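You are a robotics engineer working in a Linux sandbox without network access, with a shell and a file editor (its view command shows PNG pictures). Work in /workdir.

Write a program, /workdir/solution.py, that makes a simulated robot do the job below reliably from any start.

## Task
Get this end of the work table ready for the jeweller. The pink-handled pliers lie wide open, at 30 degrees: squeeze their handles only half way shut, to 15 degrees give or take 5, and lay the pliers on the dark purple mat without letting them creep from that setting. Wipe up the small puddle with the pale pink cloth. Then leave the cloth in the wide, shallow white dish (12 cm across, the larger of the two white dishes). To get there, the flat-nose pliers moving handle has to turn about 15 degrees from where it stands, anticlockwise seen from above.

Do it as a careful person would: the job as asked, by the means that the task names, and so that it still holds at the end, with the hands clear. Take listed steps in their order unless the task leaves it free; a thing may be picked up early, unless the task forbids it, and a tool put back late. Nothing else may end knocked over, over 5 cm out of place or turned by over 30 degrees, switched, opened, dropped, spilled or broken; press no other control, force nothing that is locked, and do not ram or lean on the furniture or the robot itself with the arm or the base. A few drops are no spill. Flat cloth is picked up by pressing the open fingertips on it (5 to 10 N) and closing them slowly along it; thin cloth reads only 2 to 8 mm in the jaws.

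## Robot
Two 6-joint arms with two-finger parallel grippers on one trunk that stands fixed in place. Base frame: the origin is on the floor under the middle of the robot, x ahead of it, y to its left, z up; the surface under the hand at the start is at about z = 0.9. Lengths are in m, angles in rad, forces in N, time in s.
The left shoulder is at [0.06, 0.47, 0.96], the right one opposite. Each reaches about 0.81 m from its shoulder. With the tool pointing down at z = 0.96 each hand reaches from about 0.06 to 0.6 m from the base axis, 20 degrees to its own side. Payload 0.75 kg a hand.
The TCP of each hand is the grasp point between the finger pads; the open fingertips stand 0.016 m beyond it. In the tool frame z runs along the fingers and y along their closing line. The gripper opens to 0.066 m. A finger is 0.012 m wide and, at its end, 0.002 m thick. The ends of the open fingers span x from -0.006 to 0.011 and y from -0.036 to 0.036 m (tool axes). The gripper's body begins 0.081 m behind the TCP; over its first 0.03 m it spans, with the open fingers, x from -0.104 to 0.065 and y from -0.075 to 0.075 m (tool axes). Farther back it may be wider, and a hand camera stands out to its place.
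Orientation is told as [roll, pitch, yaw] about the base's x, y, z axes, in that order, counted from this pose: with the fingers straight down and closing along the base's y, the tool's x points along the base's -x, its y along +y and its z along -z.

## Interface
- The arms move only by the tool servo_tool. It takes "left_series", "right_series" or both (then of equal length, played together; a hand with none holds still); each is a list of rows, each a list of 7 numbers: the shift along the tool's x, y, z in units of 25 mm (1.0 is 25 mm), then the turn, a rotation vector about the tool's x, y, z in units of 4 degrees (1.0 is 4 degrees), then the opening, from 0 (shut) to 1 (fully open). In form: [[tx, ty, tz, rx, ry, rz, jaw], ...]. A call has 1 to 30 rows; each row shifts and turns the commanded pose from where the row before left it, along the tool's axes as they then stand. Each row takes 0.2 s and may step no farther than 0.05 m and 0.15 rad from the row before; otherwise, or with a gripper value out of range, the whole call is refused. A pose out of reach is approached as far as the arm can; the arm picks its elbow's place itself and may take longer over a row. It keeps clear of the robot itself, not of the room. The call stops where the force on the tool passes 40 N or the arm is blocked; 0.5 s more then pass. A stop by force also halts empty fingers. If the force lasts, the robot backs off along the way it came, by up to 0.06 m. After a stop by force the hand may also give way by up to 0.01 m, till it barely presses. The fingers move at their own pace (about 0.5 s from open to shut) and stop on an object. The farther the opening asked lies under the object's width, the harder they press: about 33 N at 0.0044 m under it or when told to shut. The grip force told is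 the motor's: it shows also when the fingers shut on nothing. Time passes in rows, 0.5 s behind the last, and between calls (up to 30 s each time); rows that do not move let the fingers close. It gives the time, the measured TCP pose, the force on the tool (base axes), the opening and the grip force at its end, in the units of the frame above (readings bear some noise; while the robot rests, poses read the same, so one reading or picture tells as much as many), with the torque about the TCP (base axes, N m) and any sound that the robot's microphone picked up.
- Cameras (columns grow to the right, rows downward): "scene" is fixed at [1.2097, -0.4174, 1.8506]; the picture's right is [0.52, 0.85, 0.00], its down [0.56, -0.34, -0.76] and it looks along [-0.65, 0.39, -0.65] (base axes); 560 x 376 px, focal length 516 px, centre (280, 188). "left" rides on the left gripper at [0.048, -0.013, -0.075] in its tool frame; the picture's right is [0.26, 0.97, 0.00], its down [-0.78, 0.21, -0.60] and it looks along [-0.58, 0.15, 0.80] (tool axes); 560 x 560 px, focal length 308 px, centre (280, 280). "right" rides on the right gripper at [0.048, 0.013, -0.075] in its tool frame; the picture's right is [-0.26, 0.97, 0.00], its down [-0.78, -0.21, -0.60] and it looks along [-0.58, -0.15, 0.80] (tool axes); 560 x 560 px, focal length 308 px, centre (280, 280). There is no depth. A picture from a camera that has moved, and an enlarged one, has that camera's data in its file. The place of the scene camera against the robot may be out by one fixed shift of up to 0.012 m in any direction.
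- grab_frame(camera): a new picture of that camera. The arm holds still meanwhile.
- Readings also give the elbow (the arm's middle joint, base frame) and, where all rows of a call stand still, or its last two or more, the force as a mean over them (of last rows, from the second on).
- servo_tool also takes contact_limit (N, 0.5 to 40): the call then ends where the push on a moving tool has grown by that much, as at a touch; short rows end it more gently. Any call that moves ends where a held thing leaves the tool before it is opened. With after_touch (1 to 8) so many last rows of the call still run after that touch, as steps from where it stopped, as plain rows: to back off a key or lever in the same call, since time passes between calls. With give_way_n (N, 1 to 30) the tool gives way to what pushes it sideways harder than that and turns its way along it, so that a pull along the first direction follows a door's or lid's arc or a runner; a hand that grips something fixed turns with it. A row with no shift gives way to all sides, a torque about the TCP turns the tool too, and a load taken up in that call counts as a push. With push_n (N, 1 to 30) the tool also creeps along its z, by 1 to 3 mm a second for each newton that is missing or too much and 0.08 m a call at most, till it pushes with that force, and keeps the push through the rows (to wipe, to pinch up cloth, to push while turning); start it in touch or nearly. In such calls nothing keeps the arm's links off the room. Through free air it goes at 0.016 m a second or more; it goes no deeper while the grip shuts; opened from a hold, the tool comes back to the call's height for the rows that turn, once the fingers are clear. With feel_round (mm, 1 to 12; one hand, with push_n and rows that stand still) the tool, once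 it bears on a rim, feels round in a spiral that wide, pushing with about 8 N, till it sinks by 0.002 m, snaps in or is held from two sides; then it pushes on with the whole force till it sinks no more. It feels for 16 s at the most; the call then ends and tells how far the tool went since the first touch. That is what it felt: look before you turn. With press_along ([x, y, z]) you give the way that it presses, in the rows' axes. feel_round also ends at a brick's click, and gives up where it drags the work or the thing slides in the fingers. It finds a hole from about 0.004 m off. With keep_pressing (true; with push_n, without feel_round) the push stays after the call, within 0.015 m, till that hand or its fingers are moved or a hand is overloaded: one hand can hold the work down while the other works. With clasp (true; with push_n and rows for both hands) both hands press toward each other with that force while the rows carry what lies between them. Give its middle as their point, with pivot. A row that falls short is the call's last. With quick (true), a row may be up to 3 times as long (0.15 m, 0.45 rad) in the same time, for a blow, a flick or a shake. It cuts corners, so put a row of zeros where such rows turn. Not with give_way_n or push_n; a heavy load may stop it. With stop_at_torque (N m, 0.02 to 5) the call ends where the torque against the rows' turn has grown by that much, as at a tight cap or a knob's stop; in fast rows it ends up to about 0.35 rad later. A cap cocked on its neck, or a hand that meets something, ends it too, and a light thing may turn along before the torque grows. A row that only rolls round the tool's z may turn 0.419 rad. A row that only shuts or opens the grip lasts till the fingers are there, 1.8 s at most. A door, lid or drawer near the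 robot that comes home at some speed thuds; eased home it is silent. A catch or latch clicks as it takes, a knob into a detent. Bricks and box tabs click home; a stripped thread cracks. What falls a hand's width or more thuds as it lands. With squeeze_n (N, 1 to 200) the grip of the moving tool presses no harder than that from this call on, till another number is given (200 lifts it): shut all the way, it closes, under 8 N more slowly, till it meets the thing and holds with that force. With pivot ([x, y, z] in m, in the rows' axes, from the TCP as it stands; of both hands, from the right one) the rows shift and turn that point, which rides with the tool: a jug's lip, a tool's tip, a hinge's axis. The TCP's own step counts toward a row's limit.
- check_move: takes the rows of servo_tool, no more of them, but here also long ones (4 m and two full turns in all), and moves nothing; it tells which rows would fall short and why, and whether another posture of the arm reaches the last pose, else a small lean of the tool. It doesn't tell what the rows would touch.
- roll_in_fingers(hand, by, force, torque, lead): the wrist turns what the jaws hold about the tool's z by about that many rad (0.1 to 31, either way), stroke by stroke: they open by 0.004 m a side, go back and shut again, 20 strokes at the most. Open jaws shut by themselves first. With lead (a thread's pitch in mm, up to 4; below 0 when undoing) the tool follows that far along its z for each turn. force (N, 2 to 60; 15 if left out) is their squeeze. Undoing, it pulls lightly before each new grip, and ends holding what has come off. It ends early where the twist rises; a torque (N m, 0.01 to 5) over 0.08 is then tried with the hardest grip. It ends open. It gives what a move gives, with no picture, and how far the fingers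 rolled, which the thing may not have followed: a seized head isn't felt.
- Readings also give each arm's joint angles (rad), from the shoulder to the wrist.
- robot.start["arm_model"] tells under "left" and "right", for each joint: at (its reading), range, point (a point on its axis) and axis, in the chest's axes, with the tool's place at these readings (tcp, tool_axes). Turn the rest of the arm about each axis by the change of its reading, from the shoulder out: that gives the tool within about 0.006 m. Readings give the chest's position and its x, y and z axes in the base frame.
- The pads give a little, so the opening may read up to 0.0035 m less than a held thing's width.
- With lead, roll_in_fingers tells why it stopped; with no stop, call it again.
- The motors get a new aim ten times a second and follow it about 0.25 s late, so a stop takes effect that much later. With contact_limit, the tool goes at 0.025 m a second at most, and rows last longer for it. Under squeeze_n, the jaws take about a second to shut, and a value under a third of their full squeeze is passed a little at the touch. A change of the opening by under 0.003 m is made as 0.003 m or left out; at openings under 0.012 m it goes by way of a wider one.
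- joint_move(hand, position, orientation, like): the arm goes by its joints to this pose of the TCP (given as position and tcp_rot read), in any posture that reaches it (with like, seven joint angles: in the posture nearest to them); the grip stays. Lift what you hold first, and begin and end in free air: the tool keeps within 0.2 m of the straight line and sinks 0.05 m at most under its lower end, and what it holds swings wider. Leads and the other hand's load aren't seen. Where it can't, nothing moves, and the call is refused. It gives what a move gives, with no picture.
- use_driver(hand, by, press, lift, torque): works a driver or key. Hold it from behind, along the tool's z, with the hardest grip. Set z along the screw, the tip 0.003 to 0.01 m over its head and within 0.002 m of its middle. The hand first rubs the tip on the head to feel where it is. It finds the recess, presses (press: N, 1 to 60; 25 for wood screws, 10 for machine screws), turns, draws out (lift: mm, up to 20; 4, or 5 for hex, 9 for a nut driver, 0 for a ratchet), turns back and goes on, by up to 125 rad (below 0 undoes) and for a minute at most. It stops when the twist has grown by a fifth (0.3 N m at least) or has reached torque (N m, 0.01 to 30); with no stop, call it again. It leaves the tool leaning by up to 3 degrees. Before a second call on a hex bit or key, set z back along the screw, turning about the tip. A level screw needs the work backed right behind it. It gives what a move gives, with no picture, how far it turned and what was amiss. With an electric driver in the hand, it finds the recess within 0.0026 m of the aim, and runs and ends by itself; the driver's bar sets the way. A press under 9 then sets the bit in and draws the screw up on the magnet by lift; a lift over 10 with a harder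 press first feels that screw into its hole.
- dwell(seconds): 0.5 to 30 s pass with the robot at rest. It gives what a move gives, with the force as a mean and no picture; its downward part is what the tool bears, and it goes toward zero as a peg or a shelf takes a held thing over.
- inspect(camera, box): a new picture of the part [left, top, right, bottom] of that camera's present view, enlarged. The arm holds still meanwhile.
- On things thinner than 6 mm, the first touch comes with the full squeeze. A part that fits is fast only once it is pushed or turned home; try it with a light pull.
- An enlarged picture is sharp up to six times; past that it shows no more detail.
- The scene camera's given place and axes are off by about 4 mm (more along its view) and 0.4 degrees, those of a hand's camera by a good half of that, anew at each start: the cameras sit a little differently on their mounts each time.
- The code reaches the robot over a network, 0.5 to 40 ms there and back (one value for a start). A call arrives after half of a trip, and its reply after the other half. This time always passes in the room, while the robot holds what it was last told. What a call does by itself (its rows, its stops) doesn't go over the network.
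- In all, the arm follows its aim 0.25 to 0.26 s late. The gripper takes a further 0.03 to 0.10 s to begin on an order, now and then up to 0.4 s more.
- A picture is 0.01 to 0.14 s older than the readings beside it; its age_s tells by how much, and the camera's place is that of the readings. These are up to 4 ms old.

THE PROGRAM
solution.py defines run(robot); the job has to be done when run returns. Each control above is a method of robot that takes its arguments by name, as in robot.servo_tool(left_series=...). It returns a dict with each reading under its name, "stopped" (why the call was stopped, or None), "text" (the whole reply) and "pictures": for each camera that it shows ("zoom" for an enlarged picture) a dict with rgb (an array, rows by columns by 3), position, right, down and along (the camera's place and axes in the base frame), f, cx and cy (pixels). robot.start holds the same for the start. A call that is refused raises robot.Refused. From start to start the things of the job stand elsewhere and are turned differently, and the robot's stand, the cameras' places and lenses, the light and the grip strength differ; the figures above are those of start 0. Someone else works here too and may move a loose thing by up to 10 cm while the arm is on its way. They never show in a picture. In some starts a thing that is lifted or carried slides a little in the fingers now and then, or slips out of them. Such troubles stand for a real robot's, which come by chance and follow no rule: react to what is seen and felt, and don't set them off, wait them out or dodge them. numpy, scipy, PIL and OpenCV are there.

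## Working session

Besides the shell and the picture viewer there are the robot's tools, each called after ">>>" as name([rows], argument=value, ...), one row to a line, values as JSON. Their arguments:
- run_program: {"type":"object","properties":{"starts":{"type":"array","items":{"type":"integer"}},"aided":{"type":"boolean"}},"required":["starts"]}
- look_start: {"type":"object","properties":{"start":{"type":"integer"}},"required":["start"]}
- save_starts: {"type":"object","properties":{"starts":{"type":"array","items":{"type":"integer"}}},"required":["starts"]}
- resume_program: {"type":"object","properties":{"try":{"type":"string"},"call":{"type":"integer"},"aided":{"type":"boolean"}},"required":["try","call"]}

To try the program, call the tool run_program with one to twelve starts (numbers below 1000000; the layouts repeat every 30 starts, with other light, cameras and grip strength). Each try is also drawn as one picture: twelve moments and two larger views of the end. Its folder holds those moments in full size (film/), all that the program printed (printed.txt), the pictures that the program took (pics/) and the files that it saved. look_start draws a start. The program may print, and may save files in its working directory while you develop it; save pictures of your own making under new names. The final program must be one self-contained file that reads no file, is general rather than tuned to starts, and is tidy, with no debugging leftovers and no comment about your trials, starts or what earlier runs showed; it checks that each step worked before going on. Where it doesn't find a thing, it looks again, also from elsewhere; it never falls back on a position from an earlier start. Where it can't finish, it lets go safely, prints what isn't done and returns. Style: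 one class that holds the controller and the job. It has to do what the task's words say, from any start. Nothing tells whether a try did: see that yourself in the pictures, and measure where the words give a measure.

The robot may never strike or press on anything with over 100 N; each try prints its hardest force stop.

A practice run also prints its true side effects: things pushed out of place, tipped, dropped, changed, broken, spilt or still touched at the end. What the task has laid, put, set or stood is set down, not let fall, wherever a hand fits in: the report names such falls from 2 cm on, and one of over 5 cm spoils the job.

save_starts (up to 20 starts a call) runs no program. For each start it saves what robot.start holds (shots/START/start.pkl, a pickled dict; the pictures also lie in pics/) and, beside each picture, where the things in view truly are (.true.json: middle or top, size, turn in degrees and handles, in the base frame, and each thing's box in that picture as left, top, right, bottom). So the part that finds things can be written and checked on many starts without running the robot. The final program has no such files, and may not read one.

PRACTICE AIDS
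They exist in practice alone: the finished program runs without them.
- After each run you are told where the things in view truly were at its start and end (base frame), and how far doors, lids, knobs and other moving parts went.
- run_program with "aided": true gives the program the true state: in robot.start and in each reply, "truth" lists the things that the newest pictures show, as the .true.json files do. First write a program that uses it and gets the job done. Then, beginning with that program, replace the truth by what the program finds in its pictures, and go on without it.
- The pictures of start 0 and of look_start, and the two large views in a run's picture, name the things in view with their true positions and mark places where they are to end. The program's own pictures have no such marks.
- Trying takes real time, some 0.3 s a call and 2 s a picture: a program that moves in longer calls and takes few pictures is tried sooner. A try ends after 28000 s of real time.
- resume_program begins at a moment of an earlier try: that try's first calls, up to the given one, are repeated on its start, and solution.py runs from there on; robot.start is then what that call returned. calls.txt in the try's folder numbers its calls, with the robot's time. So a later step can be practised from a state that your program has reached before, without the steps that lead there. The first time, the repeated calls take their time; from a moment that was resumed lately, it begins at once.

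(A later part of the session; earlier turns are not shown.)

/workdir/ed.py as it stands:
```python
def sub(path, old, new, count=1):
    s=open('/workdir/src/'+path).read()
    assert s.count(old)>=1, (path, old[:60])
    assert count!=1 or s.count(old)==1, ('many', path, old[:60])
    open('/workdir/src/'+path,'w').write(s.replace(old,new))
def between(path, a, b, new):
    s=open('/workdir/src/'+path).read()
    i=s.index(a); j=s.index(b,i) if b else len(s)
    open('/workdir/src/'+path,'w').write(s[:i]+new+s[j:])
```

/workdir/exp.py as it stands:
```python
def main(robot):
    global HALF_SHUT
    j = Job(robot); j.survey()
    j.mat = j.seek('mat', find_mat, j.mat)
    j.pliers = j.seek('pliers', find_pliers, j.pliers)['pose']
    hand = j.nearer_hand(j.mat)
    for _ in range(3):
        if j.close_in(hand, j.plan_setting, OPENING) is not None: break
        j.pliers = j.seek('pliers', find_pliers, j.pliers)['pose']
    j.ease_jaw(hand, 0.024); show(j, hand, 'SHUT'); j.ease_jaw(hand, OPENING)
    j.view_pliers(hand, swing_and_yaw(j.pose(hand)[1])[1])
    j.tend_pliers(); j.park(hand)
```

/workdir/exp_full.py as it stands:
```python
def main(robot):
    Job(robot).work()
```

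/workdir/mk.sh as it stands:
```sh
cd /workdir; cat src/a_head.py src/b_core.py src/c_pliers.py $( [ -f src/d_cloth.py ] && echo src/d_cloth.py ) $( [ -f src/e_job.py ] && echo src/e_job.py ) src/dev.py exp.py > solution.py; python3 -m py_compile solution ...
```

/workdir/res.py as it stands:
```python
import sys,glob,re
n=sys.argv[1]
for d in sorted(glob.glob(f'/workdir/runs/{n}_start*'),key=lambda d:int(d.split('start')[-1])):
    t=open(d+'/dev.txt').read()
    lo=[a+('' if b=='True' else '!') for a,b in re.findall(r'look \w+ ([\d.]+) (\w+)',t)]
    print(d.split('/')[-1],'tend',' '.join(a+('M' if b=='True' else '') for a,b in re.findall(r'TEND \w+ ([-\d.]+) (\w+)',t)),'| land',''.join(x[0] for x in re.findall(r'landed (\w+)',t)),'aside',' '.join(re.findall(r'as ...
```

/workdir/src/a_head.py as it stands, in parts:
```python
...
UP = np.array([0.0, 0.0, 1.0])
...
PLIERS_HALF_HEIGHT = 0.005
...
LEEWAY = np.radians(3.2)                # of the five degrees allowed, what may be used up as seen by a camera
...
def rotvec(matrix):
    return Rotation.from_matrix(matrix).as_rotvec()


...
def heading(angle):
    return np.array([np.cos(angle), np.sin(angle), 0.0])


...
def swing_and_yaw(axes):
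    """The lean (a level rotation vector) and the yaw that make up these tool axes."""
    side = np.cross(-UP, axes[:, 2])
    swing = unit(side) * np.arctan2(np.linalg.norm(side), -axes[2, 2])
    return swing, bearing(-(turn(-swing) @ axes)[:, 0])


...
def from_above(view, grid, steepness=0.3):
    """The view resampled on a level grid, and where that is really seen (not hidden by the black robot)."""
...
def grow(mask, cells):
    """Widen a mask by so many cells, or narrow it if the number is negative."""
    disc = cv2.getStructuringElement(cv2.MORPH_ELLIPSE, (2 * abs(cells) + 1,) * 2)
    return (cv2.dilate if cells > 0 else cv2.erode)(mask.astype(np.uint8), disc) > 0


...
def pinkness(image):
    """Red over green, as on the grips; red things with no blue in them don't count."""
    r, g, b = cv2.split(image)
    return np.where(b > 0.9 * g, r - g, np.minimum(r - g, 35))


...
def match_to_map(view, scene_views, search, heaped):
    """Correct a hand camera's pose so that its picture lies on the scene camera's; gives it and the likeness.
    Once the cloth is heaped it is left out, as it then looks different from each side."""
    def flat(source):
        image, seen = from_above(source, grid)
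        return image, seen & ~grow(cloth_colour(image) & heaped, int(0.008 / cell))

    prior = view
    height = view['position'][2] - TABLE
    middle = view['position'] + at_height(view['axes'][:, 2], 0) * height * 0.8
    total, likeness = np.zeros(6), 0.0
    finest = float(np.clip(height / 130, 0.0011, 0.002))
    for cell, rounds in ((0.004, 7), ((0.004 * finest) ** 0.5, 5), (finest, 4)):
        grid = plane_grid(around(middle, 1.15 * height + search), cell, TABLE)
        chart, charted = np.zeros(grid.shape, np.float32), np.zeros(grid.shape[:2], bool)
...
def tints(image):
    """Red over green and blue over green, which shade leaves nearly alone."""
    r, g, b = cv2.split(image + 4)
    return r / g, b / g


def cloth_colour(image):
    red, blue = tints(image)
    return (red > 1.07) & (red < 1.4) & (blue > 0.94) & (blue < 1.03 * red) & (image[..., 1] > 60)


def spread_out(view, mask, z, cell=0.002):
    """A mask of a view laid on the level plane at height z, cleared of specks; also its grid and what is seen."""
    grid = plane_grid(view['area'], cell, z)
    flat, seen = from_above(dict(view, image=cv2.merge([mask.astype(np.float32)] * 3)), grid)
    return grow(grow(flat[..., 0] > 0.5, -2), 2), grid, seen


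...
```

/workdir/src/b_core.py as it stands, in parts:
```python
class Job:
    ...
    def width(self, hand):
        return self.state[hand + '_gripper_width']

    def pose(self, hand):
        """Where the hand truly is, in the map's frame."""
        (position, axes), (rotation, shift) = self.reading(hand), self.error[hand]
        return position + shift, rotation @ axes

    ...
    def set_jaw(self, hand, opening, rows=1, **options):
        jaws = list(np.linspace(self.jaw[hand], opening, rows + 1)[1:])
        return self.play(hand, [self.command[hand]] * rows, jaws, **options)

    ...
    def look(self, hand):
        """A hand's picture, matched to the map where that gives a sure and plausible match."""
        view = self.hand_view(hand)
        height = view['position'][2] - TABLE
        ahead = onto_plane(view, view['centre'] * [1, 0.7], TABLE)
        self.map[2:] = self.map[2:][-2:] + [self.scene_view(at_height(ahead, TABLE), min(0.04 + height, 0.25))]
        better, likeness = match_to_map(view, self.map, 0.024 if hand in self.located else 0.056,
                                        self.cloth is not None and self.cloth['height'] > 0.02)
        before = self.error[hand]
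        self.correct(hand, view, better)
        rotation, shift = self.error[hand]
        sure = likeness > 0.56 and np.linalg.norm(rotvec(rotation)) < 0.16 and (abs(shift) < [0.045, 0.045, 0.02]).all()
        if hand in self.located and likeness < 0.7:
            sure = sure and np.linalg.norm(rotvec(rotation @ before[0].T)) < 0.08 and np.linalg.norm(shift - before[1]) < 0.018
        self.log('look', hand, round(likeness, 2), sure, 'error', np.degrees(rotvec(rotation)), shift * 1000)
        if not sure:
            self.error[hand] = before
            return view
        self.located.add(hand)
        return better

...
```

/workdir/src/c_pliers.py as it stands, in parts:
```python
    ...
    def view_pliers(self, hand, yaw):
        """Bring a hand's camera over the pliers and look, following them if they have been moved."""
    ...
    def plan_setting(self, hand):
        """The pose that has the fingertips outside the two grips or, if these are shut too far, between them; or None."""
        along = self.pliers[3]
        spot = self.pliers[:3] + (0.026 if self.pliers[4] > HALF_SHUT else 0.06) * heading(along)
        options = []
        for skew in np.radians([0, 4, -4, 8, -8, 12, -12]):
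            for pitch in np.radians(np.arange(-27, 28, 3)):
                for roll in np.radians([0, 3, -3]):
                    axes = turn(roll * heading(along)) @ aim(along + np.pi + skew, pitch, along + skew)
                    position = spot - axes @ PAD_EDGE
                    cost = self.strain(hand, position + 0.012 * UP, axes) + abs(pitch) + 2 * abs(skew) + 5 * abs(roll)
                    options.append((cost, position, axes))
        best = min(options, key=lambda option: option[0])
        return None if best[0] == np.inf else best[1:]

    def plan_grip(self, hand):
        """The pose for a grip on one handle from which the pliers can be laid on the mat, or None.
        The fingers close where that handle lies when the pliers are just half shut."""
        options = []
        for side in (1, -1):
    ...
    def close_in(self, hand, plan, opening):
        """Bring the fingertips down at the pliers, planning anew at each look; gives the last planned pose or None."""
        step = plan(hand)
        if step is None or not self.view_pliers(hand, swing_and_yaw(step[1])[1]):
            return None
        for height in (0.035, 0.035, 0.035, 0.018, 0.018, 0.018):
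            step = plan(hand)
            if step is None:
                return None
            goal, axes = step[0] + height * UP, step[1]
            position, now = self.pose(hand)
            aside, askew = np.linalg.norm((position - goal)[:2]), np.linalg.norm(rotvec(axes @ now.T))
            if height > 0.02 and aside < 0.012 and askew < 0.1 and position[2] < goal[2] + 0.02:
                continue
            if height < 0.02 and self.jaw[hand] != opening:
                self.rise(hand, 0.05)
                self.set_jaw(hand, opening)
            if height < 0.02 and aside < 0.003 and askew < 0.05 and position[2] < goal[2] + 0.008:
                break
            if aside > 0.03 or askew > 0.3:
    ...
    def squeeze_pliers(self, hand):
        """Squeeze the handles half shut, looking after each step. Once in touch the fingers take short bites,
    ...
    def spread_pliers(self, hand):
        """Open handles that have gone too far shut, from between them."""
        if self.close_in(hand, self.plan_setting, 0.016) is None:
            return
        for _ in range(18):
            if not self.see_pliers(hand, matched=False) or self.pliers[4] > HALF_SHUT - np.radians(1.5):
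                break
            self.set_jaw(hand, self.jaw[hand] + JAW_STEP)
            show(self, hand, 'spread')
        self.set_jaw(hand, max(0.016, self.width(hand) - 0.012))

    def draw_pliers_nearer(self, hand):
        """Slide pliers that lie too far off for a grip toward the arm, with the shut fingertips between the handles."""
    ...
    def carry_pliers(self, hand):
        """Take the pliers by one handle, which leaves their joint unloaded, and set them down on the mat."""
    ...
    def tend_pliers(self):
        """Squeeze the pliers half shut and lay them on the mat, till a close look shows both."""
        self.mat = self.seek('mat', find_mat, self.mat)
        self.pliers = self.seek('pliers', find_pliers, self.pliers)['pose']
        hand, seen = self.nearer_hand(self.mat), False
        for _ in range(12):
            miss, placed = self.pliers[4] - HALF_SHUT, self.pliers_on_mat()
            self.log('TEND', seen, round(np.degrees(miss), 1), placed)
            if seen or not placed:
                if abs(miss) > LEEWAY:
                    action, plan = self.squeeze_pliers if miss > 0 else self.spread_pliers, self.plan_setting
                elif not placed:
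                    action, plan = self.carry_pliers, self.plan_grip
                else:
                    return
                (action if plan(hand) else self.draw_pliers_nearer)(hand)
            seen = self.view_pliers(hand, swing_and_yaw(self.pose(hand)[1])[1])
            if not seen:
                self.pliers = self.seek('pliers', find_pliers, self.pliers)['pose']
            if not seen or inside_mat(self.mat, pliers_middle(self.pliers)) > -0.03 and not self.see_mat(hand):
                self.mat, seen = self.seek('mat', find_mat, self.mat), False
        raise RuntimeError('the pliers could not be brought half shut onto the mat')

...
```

View /workdir/v/a.png

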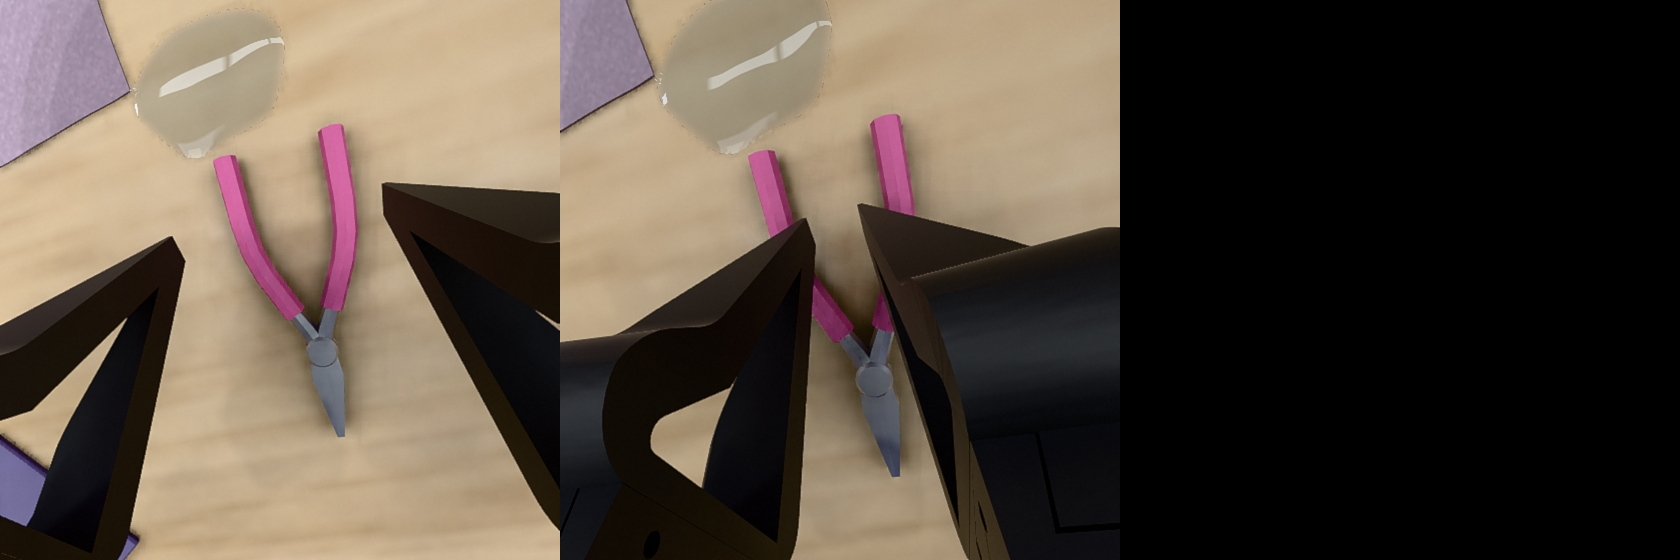

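```bash
cd /workdir && python3 - <<'E'
from ed import *
sub('a_head.py','''    Once the cloth is heaped it is left out, as it then looks different from each side."""
    def flat(source):
        image, seen = from_above(source, grid)
        return image, seen & ~grow(cloth_colour(image) & heaped, int(0.008 / cell))
''','''    Pliers and mat are laid at their own height. A heaped cloth is left out, as it looks different from each side."""
    def flat(source):
        image, seen = from_above(source, grid)
        upper = from_above(source, grid + PLIERS_HALF_HEIGHT * UP)[0]
        tops = grip_or_mat_colour(upper)
        seen &= tops | ~grip_or_mat_colour(image)
        image[tops] = upper[tops]
        return image, seen & ~grow(cloth_colour(image) & heaped, int(0.008 / cell))
''')
sub('a_head.py','''def spread_out(view''','''def grip_or_mat_colour(image):
    red, blue = tints(image)
    return grow((pinkness(image) > 55) | (blue > 1.15) & (red > 1.0), 1)


def spread_out(view''')
sub('b_core.py','np.linalg.norm(rotvec(rotation)) < 0.16','np.linalg.norm(rotvec(rotation)) < 0.22')
sub('c_pliers.py','''        if self.close_in(hand, self.plan_setting, 0.016) is None:
            return
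''','''        if self.close_in(hand, self.plan_setting, 0.0) is None:
            return
        self.set_jaw(hand, 0.012)
''')
sub('c_pliers.py','else 0.06) * heading(along)','else 0.068) * heading(along)')
sub('c_pliers.py','max(0.016, self.width(hand) - 0.012)','max(0.012, self.width(hand) - 0.012)')
E
sed -i 's/^    j.tend_pliers(); j.park(hand)/    try: j.tend_pliers()\n    except RuntimeError as e: print(e)\n    j.park(hand)/' exp.py; sh mk.sh; grep -c grip_or_mat solution.py
```

```text
3
```

>>> run_program(starts=[72,55,2], aided=true)

```text
start 72: the program ran to its end; ended at 178 s after 112 calls; force stops 0; side effects: none; picture: runs/035_start72/film.png
truly, at the start (base frame, m): flat-nose pliers moving handle middle [0.513, -0.186, 0.905], turned to 30.0 degrees (shut 0.0, open 30.0); flat-nose pliers middle [0.484, -0.156, 0.905], turned -143.0 degrees; bead mat top [0.311, -0.238, 0.904], turned 164.0 degrees; polishing cloth middle [0.388, 0.006, 0.901], its own corners [[0.461, 0.085, 0.902], [0.314, 0.079, 0.902], [0.316, -0.068, 0.901], [0.463, -0.061, 0.901]], 100% lying open; drip dish top [0.592, 0.173, 0.904], turned -165.0 degrees; plain ring middle [0.42, 0.13, 0.903], turned 180.0 degrees; plain ring middle [0.47, 0.13, 0.903], turned 180.0 degrees; bead mat middle [0.311, -0.238, 0.902], turned 164.0 degrees; ring reducing press ram middle [0.47, 0.31, 1.037], slid to -0.0 (shut 0.0, open 0.046); ring reducing press lever middle [0.5, 0.284, 1.203], turned to -0.0 degrees (shut 0.0, open 65.0); drip dish middle [0.592, 0.173, 0.911], turned -165.0 degrees; glass bead middle [0.589, 0.321, 0.909], turned 176.0 degrees
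truly, at the end (base frame, m): flat-nose pliers moving handle middle [0.318, -0.265, 0.909], turned to 15.8 degrees (shut 0.0, open 30.0); flat-nose pliers middle [0.311, -0.23, 0.909], turned 172.0 degrees; bead mat top [0.308, -0.243, 0.904], turned 162.0 degrees; polishing cloth middle [0.388, 0.006, 0.901], its own corners [[0.461, 0.085, 0.902], [0.314, 0.079, 0.902], [0.316, -0.068, 0.901], [0.463, -0.061, 0.901]], 100% lying open; drip dish top [0.592, 0.173, 0.904], turned -165.0 degrees; ring reducing press ram middle [0.47, 0.31, 1.037], slid to -0.0 (shut 0.0, open 0.046); bead mat middle [0.308, -0.243, 0.902], turned 162.0 degrees; ring reducing press lever middle [0.5, 0.284, 1.203], turned to -0.0 degrees (shut 0.0, open 65.0); bead sorting tray middle [0.605, 0.38, 0.91], turned 180.0 degrees; glass bead middle [0.589, 0.321, 0.909], turned 176.0 degrees; glass bead middle [0.621, 0.339, 0.909], turned -180.0 degrees; glass bead middle [0.639, 0.339, 0.909], turned -175.0 degrees
truly, parts that move: flat-nose pliers moving handle turns from 0 (shut) to 30 (open) degrees: 30 at the start, -0 to 30 on the way, 15.8 at the end; ring reducing press ram slides from 0 (shut) to 46 (open) mm: -0 at the start, -0 to -0 on the way, -0 at the end; ring reducing press lever turns from 0 (shut) to 65 (open) degrees: -0 at the start, -0 to -0 on the way, -0 at the end; composing table clasps drawer slides from 0 (shut) to 668 (open) mm: 0 at the start, 0 to 0 on the way, 0 at the end; composing table chains drawer slides from 0 (shut) to 668 (open) mm: 0 at the start, 0 to 0 on the way, 0 at the end

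start 55: the program ran to its end; ended at 344 s after 252 calls; force stops 0; side effects: none; picture: runs/035_start55/film.png
truly, at the start (base frame, m): flat-nose pliers moving handle middle [0.518, -0.155, 0.905], turned to 30.0 degrees (shut 0.0, open 30.0); flat-nose pliers middle [0.489, -0.126, 0.905], turned -141.0 degrees; bead mat top [0.327, -0.201, 0.904], turned -88.0 degrees; polishing cloth middle [0.388, 0.057, 0.901], its own corners [[0.461, 0.135, 0.902], [0.314, 0.129, 0.902], [0.316, -0.018, 0.901], [0.463, -0.011, 0.901]], 100% lying open; drip dish top [0.609, 0.213, 0.904], turned 134.0 degrees; plain ring middle [0.42, 0.18, 0.903], turned -180.0 degrees; bead mat middle [0.327, -0.201, 0.902], turned -88.0 degrees; plain ring middle [0.47, 0.18, 0.903], turned -180.0 degrees; ring reducing press ram middle [0.47, 0.36, 1.037], slid to -0.0 (shut 0.0, open 0.046); ring reducing press lever middle [0.5, 0.334, 1.203], turned to -0.0 degrees (shut 0.0, open 65.0); drip dish middle [0.609, 0.213, 0.911], turned 134.0 degrees
truly, at the end (base frame, m): flat-nose pliers moving handle middle [0.306, -0.216, 0.909], turned to 16.8 degrees (shut 0.0, open 30.0); flat-nose pliers middle [0.338, -0.2, 0.909], turned 98.0 degrees; bead mat top [0.324, -0.2, 0.904], turned -88.0 degrees; polishing cloth middle [0.388, 0.057, 0.901], its own corners [[0.461, 0.135, 0.901], [0.314, 0.129, 0.902], [0.316, -0.018, 0.901], [0.463, -0.011, 0.901]], 100% lying open; drip dish top [0.609, 0.213, 0.904], turned 134.0 degrees; ring reducing press ram middle [0.47, 0.36, 1.037], slid to -0.0 (shut 0.0, open 0.046); ring reducing press lever middle [0.5, 0.334, 1.203], turned to -0.0 degrees (shut 0.0, open 65.0); bead mat middle [0.324, -0.2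, 0.902], turned -88.0 degrees; glass bead middle [0.59, 0.388, 0.909], turned 156.0 degrees; bead sorting tray middle [0.605, 0.43, 0.91], turned 180.0 degrees; glass bead middle [0.589, 0.372, 0.909], turned 176.0 degrees; plain ring middle [0.42, 0.18, 0.903], turned -180.0 degrees; plain ring middle [0.47, 0.18, 0.903], turned -180.0 degrees
truly, parts that move: flat-nose pliers moving handle turns from 0 (shut) to 30 (open) degrees: 30 at the start, 13.1 to 30 on the way, 16.8 at the end; ring reducing press ram slides from 0 (shut) to 46 (open) mm: -0 at the start, -0 to -0 on the way, -0 at the end; ring reducing press lever turns from 0 (shut) to 65 (open) degrees: -0 at the start, -0 to -0 on the way, -0 at the end
the pliers could not be brought half shut onto the mat

start 2: the program ran to its end; ended at 256 s after 176 calls; force stops 0; side effects: none; picture: runs/035_start2/film.png
truly, at the start (base frame, m): flat-nose pliers moving handle middle [0.537, -0.062, 0.905], turned to 30.0 degrees (shut 0.0, open 30.0); flat-nose pliers middle [0.497, -0.075, 0.905], turned -78.0 degrees; bead mat top [0.307, -0.158, 0.904], turned 128.0 degrees; polishing cloth middle [0.388, 0.106, 0.901], its own corners [[0.461, 0.185, 0.902], [0.314, 0.179, 0.902], [0.316, 0.032, 0.901], [0.463, 0.039, 0.901]], 100% lying open; drip dish top [0.593, 0.232, 0.904], turned -1.0 degrees; bead mat middle [0.307, -0.158, 0.902], turned 128.0 degrees; plain ring middle [0.42, 0.23, 0.903], turned 180.0 degrees; plain ring middle [0.47, 0.23, 0.903], turned 180.0 degrees; ring reducing press ram middle [0.47, 0.41, 1.037], slid to -0.0 (shut 0.0, open 0.046); drip dish middle [0.593, 0.232, 0.911], turned -1.0 degrees; ring reducing press lever middle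 [0.5, 0.384, 1.203], turned to -0.0 degrees (shut 0.0, open 65.0)
truly, at the end (base frame, m): flat-nose pliers moving handle middle [0.311, -0.134, 0.909], turned to 16.8 degrees (shut 0.0, open 30.0); flat-nose pliers middle [0.296, -0.166, 0.909], turned -43.0 degrees; bead mat top [0.307, -0.158, 0.904], turned 128.0 degrees; polishing cloth middle [0.388, 0.106, 0.901], its own corners [[0.461, 0.185, 0.901], [0.314, 0.179, 0.902], [0.316, 0.032, 0.901], [0.463, 0.039, 0.901]], 100% lying open; drip dish top [0.593, 0.232, 0.904], turned -1.0 degrees; ring reducing press ram middle [0.47, 0.41, 1.037], slid to -0.0 (shut 0.0, open 0.046); ring reducing press lever middle [0.5, 0.384, 1.203], turned to -0.0 degrees (shut 0.0, open 65.0); glass bead middle [0.571, 0.48, 0.909], turned -161.0 degrees; glass bead middle [0.59, 0.497, 0.909], turned -159.0 degrees; glass bead middle [0.591, 0.537, 0.909], turned 166.0 degrees; plain ring middle [0.42, 0.23, 0.903], turned 180.0 degrees; bead sorting tray middle [0.605, 0.48, 0.91], turned 180.0 degrees; plain ring middle [0.47, 0.23, 0.903], turned 180.0 degrees; bead mat middle [0.307, -0.158, 0.902], turned 128.0 degrees; glass bead middle [0.639, 0.539, 0.909], turned 157.0 degrees; glass bead middle [0.639, 0.554, 0.909], turned -174.0 degrees
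truly, parts that move: flat-nose pliers moving handle turns from 0 (shut) to 30 (open) degrees: 30 at the start, 0 to 30 on the way, 16.8 at the end; ring reducing press ram slides from 0 (shut) to 46 (open) mm: -0 at the start, -0 to -0 on the way, -0 at the end; ring reducing press lever turns from 0 (shut) to 65 (open) degrees: -0 at the start, -0 to -0 on the way, -0 at the end; composing table clasps drawer slides from 0 (shut) to 668 (open) mm: 0 at the start, 0 to 0 on the way, 0 at the end
```

```bash
cd /workdir && python3 res.py 035; sed -E -e 's/np.float64\(([-0-9.e]*)\)/\1/g' -e 's/array\((\[[^]]*\])\)/\1/g' -e 's/  */ /g' runs/035_start55/dev.txt | grep -v "travel\|sink" | head -60 | cut -c1-190
```

```text
035_start2 tend -14.3 -15.3 15.1 -0.3 1.2M | land TTT aside 0.8 drawn 1 pinch 0 drops [] stow  lost 1 otherstops 0 looks 11 [] 
035_start55 tend 14.4 14.1 13.9 14.0 14.0 14.1 14.0 14.1 14.3 14.2 15.3 -2.2 | land TT aside 0.9 drawn 1 pinch 0 drops [] stow  lost 1 otherstops 0 looks 30 ['0.66!'] 
035_start72 tend -13.9 0.6 -0.1M | land TTT aside 0.2 drawn 0 pinch 0 drops [] stow  lost 1 otherstops 0 looks 6 [] 
[13s #12] look left 0.82 True error [ 1.3 0.7 -1. ] [12.2 -3.9 -4.3]
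[18s #15] look left 0.66 False error [-0.3 2.4 -2.1] [ 21.6 -8.3 -19.5]
[18s #15] press [486.1 363.8 900. ]
[33s #22] look right 0.69 True error [ 0.8 2.4 -2.7] [ 9.1 -12.9 0.7]
[33s #22] pliers ([ 485.8, -157.5, 905. , 23.9, 29.6], 0.999, 0.94, 1.0) TRUE [0.476, -0.148, 0.905] open 30.0 yaw -141.0 tilt 0
[38s #23] close_in p [ 502.5 -148.9 954. ] swing [-0. -0.3] yaw -156.3 F [-21.3, -16.2, -6.9] w 66.1 g 0.0 TRUE piv [0.546, -0.089, 0.905] open 28.7 yaw 155.0 tilt 0
[38s #24] pliers None TRUE [0.546, -0.089, 0.905] open 28.7 yaw 155.0 tilt 0
[47s #29] look right 0.67 True error [ 0.9 2.1 -1.3] [ 9.2 -13.7 -0.4]
[47s #29] pliers ([556.6, -98.4, 905. , 320.7, 29.2], 0.992, 0.94, 1.0) TRUE [0.547, -0.089, 0.905] open 29.1 yaw 155.0 tilt 0
[64s #33] SHUT p [ 563.3 -139.6 966.6] swing [ 10.6 -15.3] yaw 153.9 F [4.7, 2.9, -1.7] w 23.9 g 0.1 TRUE piv [0.547, -0.089, 0.905] open 29.1 yaw 155.0 tilt 0
[75s #39] look right 0.69 True error [ 1.4 1.8 -1.5] [ 10.3 -12.7 -1. ]
[75s #39] pliers ([556.6, -98.3, 905. , 320.8, 29.1], 0.992, 0.93, 1.0) TRUE [0.547, -0.089, 0.905] open 29.1 yaw 155.0 tilt 0
[75s #41] TEND False 14.4 False
[83s #45] look right 0.68 True error [ 1.3 1.7 -1.5] [ 10.1 -13.3 -0.7]
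[83s #45] pliers ([556.6, -98.2, 905. , 320.7, 29.1], 0.994, 0.93, 1.0) TRUE [0.547, -0.089, 0.905] open 29.1 yaw 155.0 tilt 0
[88s #49] look right 0.67 True error [ 1. 2.3 -1.7] [ 10.7 -13. -1.4]
[88s #49] pliers ([556.5, -98.1, 905. , 320.7, 29.1], 0.992, 0.95, 1.0) TRUE [0.547, -0.089, 0.905] open 29.1 yaw 155.0 tilt 0
[88s #49] TEND True 14.1 False
[93s #53] look right 0.7 True error [ 1.6 1.5 -1.5] [ 9.8 -13. -0.7]
[93s #53] pliers ([556.4, -98.3, 905. , 320.8, 29.1], 0.995, 0.94, 1.0) TRUE [0.547, -0.089, 0.905] open 29.1 yaw 155.0 tilt 0
[98s #57] look right 0.69 True error [ 1.3 2.2 -1.6] [ 10.9 -12.5 -1.1]
[98s #57] pliers ([556.4, -98.2, 905. , 320.8, 28.9], 0.992, 0.95, 1.0) TRUE [0.547, -0.089, 0.905] open 29.1 yaw 155.0 tilt 0
[98s #57] TEND True 13.9 False
[103s #61] look right 0.7 True error [ 1.6 1.5 -1.6] [ 9.9 -13.3 -1. ]
[103s #61] pliers ([556.5, -98.4, 905. , 320.8, 29.2], 0.995, 0.94, 1.0) TRUE [0.547, -0.089, 0.905] open 29.1 yaw 155.0 tilt 0
[108s #65] look right 0.69 True error [ 1.1 2.2 -1.6] [ 10.7 -12.8 -1.5]
[108s #65] pliers ([556.4, -98.1, 905. , 320.8, 29. ], 0.993, 0.95, 1.0) TRUE [0.547, -0.089, 0.905] open 29.1 yaw 155.0 tilt 0
[108s #65] TEND True 14.0 False
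[113s #69] look right 0.69 True error [ 1.6 1.5 -1.6] [ 9.8 -13.2 -1. ]
[113s #69] pliers ([556.6, -98.4, 905. , 320.8, 29.3], 0.996, 0.94, 1.0) TRUE [0.547, -0.089, 0.905] open 29.1 yaw 155.0 tilt 0
[117s #73] look right 0.69 True error [ 1.2 2. -1.7] [ 11. -13.3 -1. ]
[117s #73] pliers ([556.6, -98.2, 905. , 320.7, 29. ], 0.992, 0.95, 1.0) TRUE [0.547, -0.089, 0.905] open 29.1 yaw 155.0 tilt 0
[117s #73] TEND True 14.0 False
[122s #77] look right 0.68 True error [ 1.6 1.6 -1.6] [ 9.5 -13.4 -1.6]
[122s #77] pliers ([556.4, -98.4, 905. , 320.7, 29.2], 0.997, 0.94, 1.0) TRUE [0.547, -0.089, 0.905] open 29.1 yaw 155.0 tilt 0
[126s #81] look right 0.69 True error [ 1.1 2.2 -1.7] [ 10.8 -13. -1.2]
[126s #81] pliers ([556.5, -98.2, 905. , 320.8, 29.1], 0.993, 0.95, 1.0) TRUE [0.547, -0.089, 0.905] open 29.1 yaw 155.0 tilt 0
[126s #81] TEND True 14.1 False
[130s #85] look right 0.69 True error [ 1.6 1.6 -1.6] [ 9.5 -13. -1.2]
[130s #85] pliers ([556.4, -98.4, 905. , 320.8, 29.2], 0.996, 0.94, 1.0) TRUE [0.547, -0.089, 0.905] open 29.1 yaw 155.0 tilt 0
[135s #89] look right 0.69 True error [ 1.3 2.1 -1.6] [ 10.6 -12.9 -1.5]
[135s #89] pliers ([556.5, -98.1, 905. , 320.7, 29. ], 0.993, 0.95, 1.0) TRUE [0.547, -0.089, 0.905] open 29.1 yaw 155.0 tilt 0
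[135s #89] TEND True 14.0 False
[140s #93] look right 0.69 True error [ 1.6 1.5 -1.5] [ 9.8 -13.1 -0.6]
[140s #93] pliers ([556.4, -98.3, 905. , 320.8, 29.2], 0.996, 0.93, 1.0) TRUE [0.547, -0.089, 0.905] open 29.1 yaw 155.0 tilt 0
[144s #97] look right 0.68 True error [ 1.2 2.2 -1.6] [ 10.9 -13.2 -1.5]
[144s #97] pliers ([556.7, -98.4, 905. , 320.7, 29.1], 0.994, 0.95, 1.0) TRUE [0.547, -0.089, 0.905] open 29.1 yaw 155.0 tilt 0
[144s #97] TEND True 14.1 False
[149s #101] look right 0.69 True error [ 1.6 1.5 -1.6] [ 9.9 -13.4 -0.7]
[149s #101] pliers ([556.4, -98.3, 905. , 320.8, 29.1], 0.995, 0.94, 1.0) TRUE [0.547, -0.089, 0.905] open 29.1 yaw 155.0 tilt 0
[154s #105] look right 0.7 True error [ 1.2 2.1 -1.7] [ 10.7 -13.2 -1.4]
[154s #105] pliers ([556.6, -98.4, 905. , 320.8, 29.3], 0.994, 0.95, 1.0) TRUE [0.547, -0.089, 0.905] open 29.1 yaw 155.0 tilt 0
[154s #105] TEND True 14.3 False
[159s #109] look right 0.69 True error [ 1.5 1.6 -1.5] [ 9.9 -13.4 -1.3]
[159s #109] pliers ([556.6, -98.3, 905. , 320.8, 29.1], 0.995, 0.94, 1.0) TRUE [0.547, -0.089, 0.905] open 29.1 yaw 155.0 tilt 0
[164s #113] look right 0.68 True error [ 1.4 1.9 -1.7] [ 10.4 -13.4 -0.7]
[164s #113] pliers ([556.7, -98.3, 905. , 320.8, 29.2], 0.994, 0.95, 1.0) TRUE [0.547, -0.089, 0.905] open 29.1 yaw 155.0 tilt 0
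[164s #113] TEND True 14.2 False
[171s #117] look right 0.59 True error [ 0.9 1.7 -1.3] [ 9.8 -12.8 -1. ]
[171s #117] pliers ([557.4, -98.6, 905. , 321. , 29.4], 1.001, 0.95, 1.0) TRUE [0.547, -0.089, 0.905] open 29.1 yaw 155.0 tilt 0
```

```bash
cd /workdir && python3 - <<'E'
from ed import *
sub('c_pliers.py','''gives the last planned pose or None."""
        step = plan(hand)
        if step is None or not self.view_pliers(hand, swing_and_yaw(step[1])[1]):
            return None
        for height in (0.035, 0.035, 0.035, 0.018, 0.018, 0.018):
            step = plan(hand)
            if step is None:
                return None
''','''gives the last planned pose or None.
        Pliers for which there is no plan are drawn nearer instead."""
        step = plan(hand)
        if step is not None:
            if not self.view_pliers(hand, swing_and_yaw(step[1])[1]):
                return None
            step = plan(hand)
        for height in (0.035, 0.035, 0.035, 0.018, 0.018, 0.018):
            if step is None:
                break
''')
sub('c_pliers.py','''                return None
        step = plan(hand)
        if step is None or np.linalg.norm((self.pose(hand)[0] - step[0])[:2]) > 0.012:
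''','''                return None
            step = plan(hand)
        if step is None:
            self.draw_pliers_nearer(hand)
        if step is None or np.linalg.norm((self.pose(hand)[0] - step[0])[:2]) > 0.012:
''')
sub('c_pliers.py','''                if abs(miss) > LEEWAY:
                    action, plan = self.squeeze_pliers if miss > 0 else self.spread_pliers, self.plan_setting
                elif not placed:
                    action, plan = self.carry_pliers, self.plan_grip
                else:
                    return
                (action if plan(hand) else self.draw_pliers_nearer)(hand)
''','''                if miss > LEEWAY:
                    self.squeeze_pliers(hand)
                elif miss < -LEEWAY:
                    self.spread_pliers(hand)
                elif not placed:
                    self.carry_pliers(hand)
                else:
                    return
''')
sub('c_pliers.py','for _ in range(12):\n            miss','for _ in range(16):\n            miss')
E
cp exp.py exp_spread.py; cp exp_full.py exp.py; sh mk.sh; sed -E -e 's/np.float64\(([-0-9.e]*)\)/\1/g' -e 's/array\((\[[^]]*\])\)/\1/g' -e 's/ F \[[^]]*\]//' -e 's/  */ /g' runs/035_start2/dev.txt | grep "TEND\|between\|drawn\|spread\|landed\|STOP" | cut -c1-170
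```

```text
[43s #35] landed True p [ 554.2 -118.6 916.4] swing [27.4 4.8] yaw -74.9 w 66.0 g 0.0 TRUE piv [0.558, -0.123, 0.905] open 23.2 yaw -52.0 tilt 0
[74s #49] TEND False -14.3 False
[86s #57] TEND True -15.3 False
[106s #67] between p [537.4 -81.1 917.1] swing [ 13.3 -16.4] yaw 39.6 w 0.0 g 25.5 TRUE piv [0.555, -0.116, 0.905] open 0.9 yaw -60.0 tilt 0
[110s #68] drawn p [ 481.6 -126.9 917.1] swing [ 12.7 -16. ] yaw 39.7 w 0.0 g 25.6 TRUE piv [0.513, -0.147, 0.905] open 30.0 yaw -34.0 tilt 0
[119s #76] TEND True 15.1 False
[143s #96] landed True p [ 498.5 -141.8 914.9] swing [-0.2 0.4] yaw -47.7 w 66.0 g 0.0 TRUE piv [0.508, -0.151, 0.905] open 30.0 yaw -33.0 tilt 0
[187s #136] TEND True -0.3 False
[212s #151] landed True p [ 465.7 -141.4 915.4] swing [-0.2 0.2] yaw -26.8 w 30.9 g 0.1 TRUE piv [0.506, -0.152, 0.905] open 15.2 yaw -40.0 tilt 0
 STOP 151 servo_tool stopped in row 15 (right hand): the held thing left the tool; the commanded pose is now the measured one
[250s #176] TEND True 1.2 True
```

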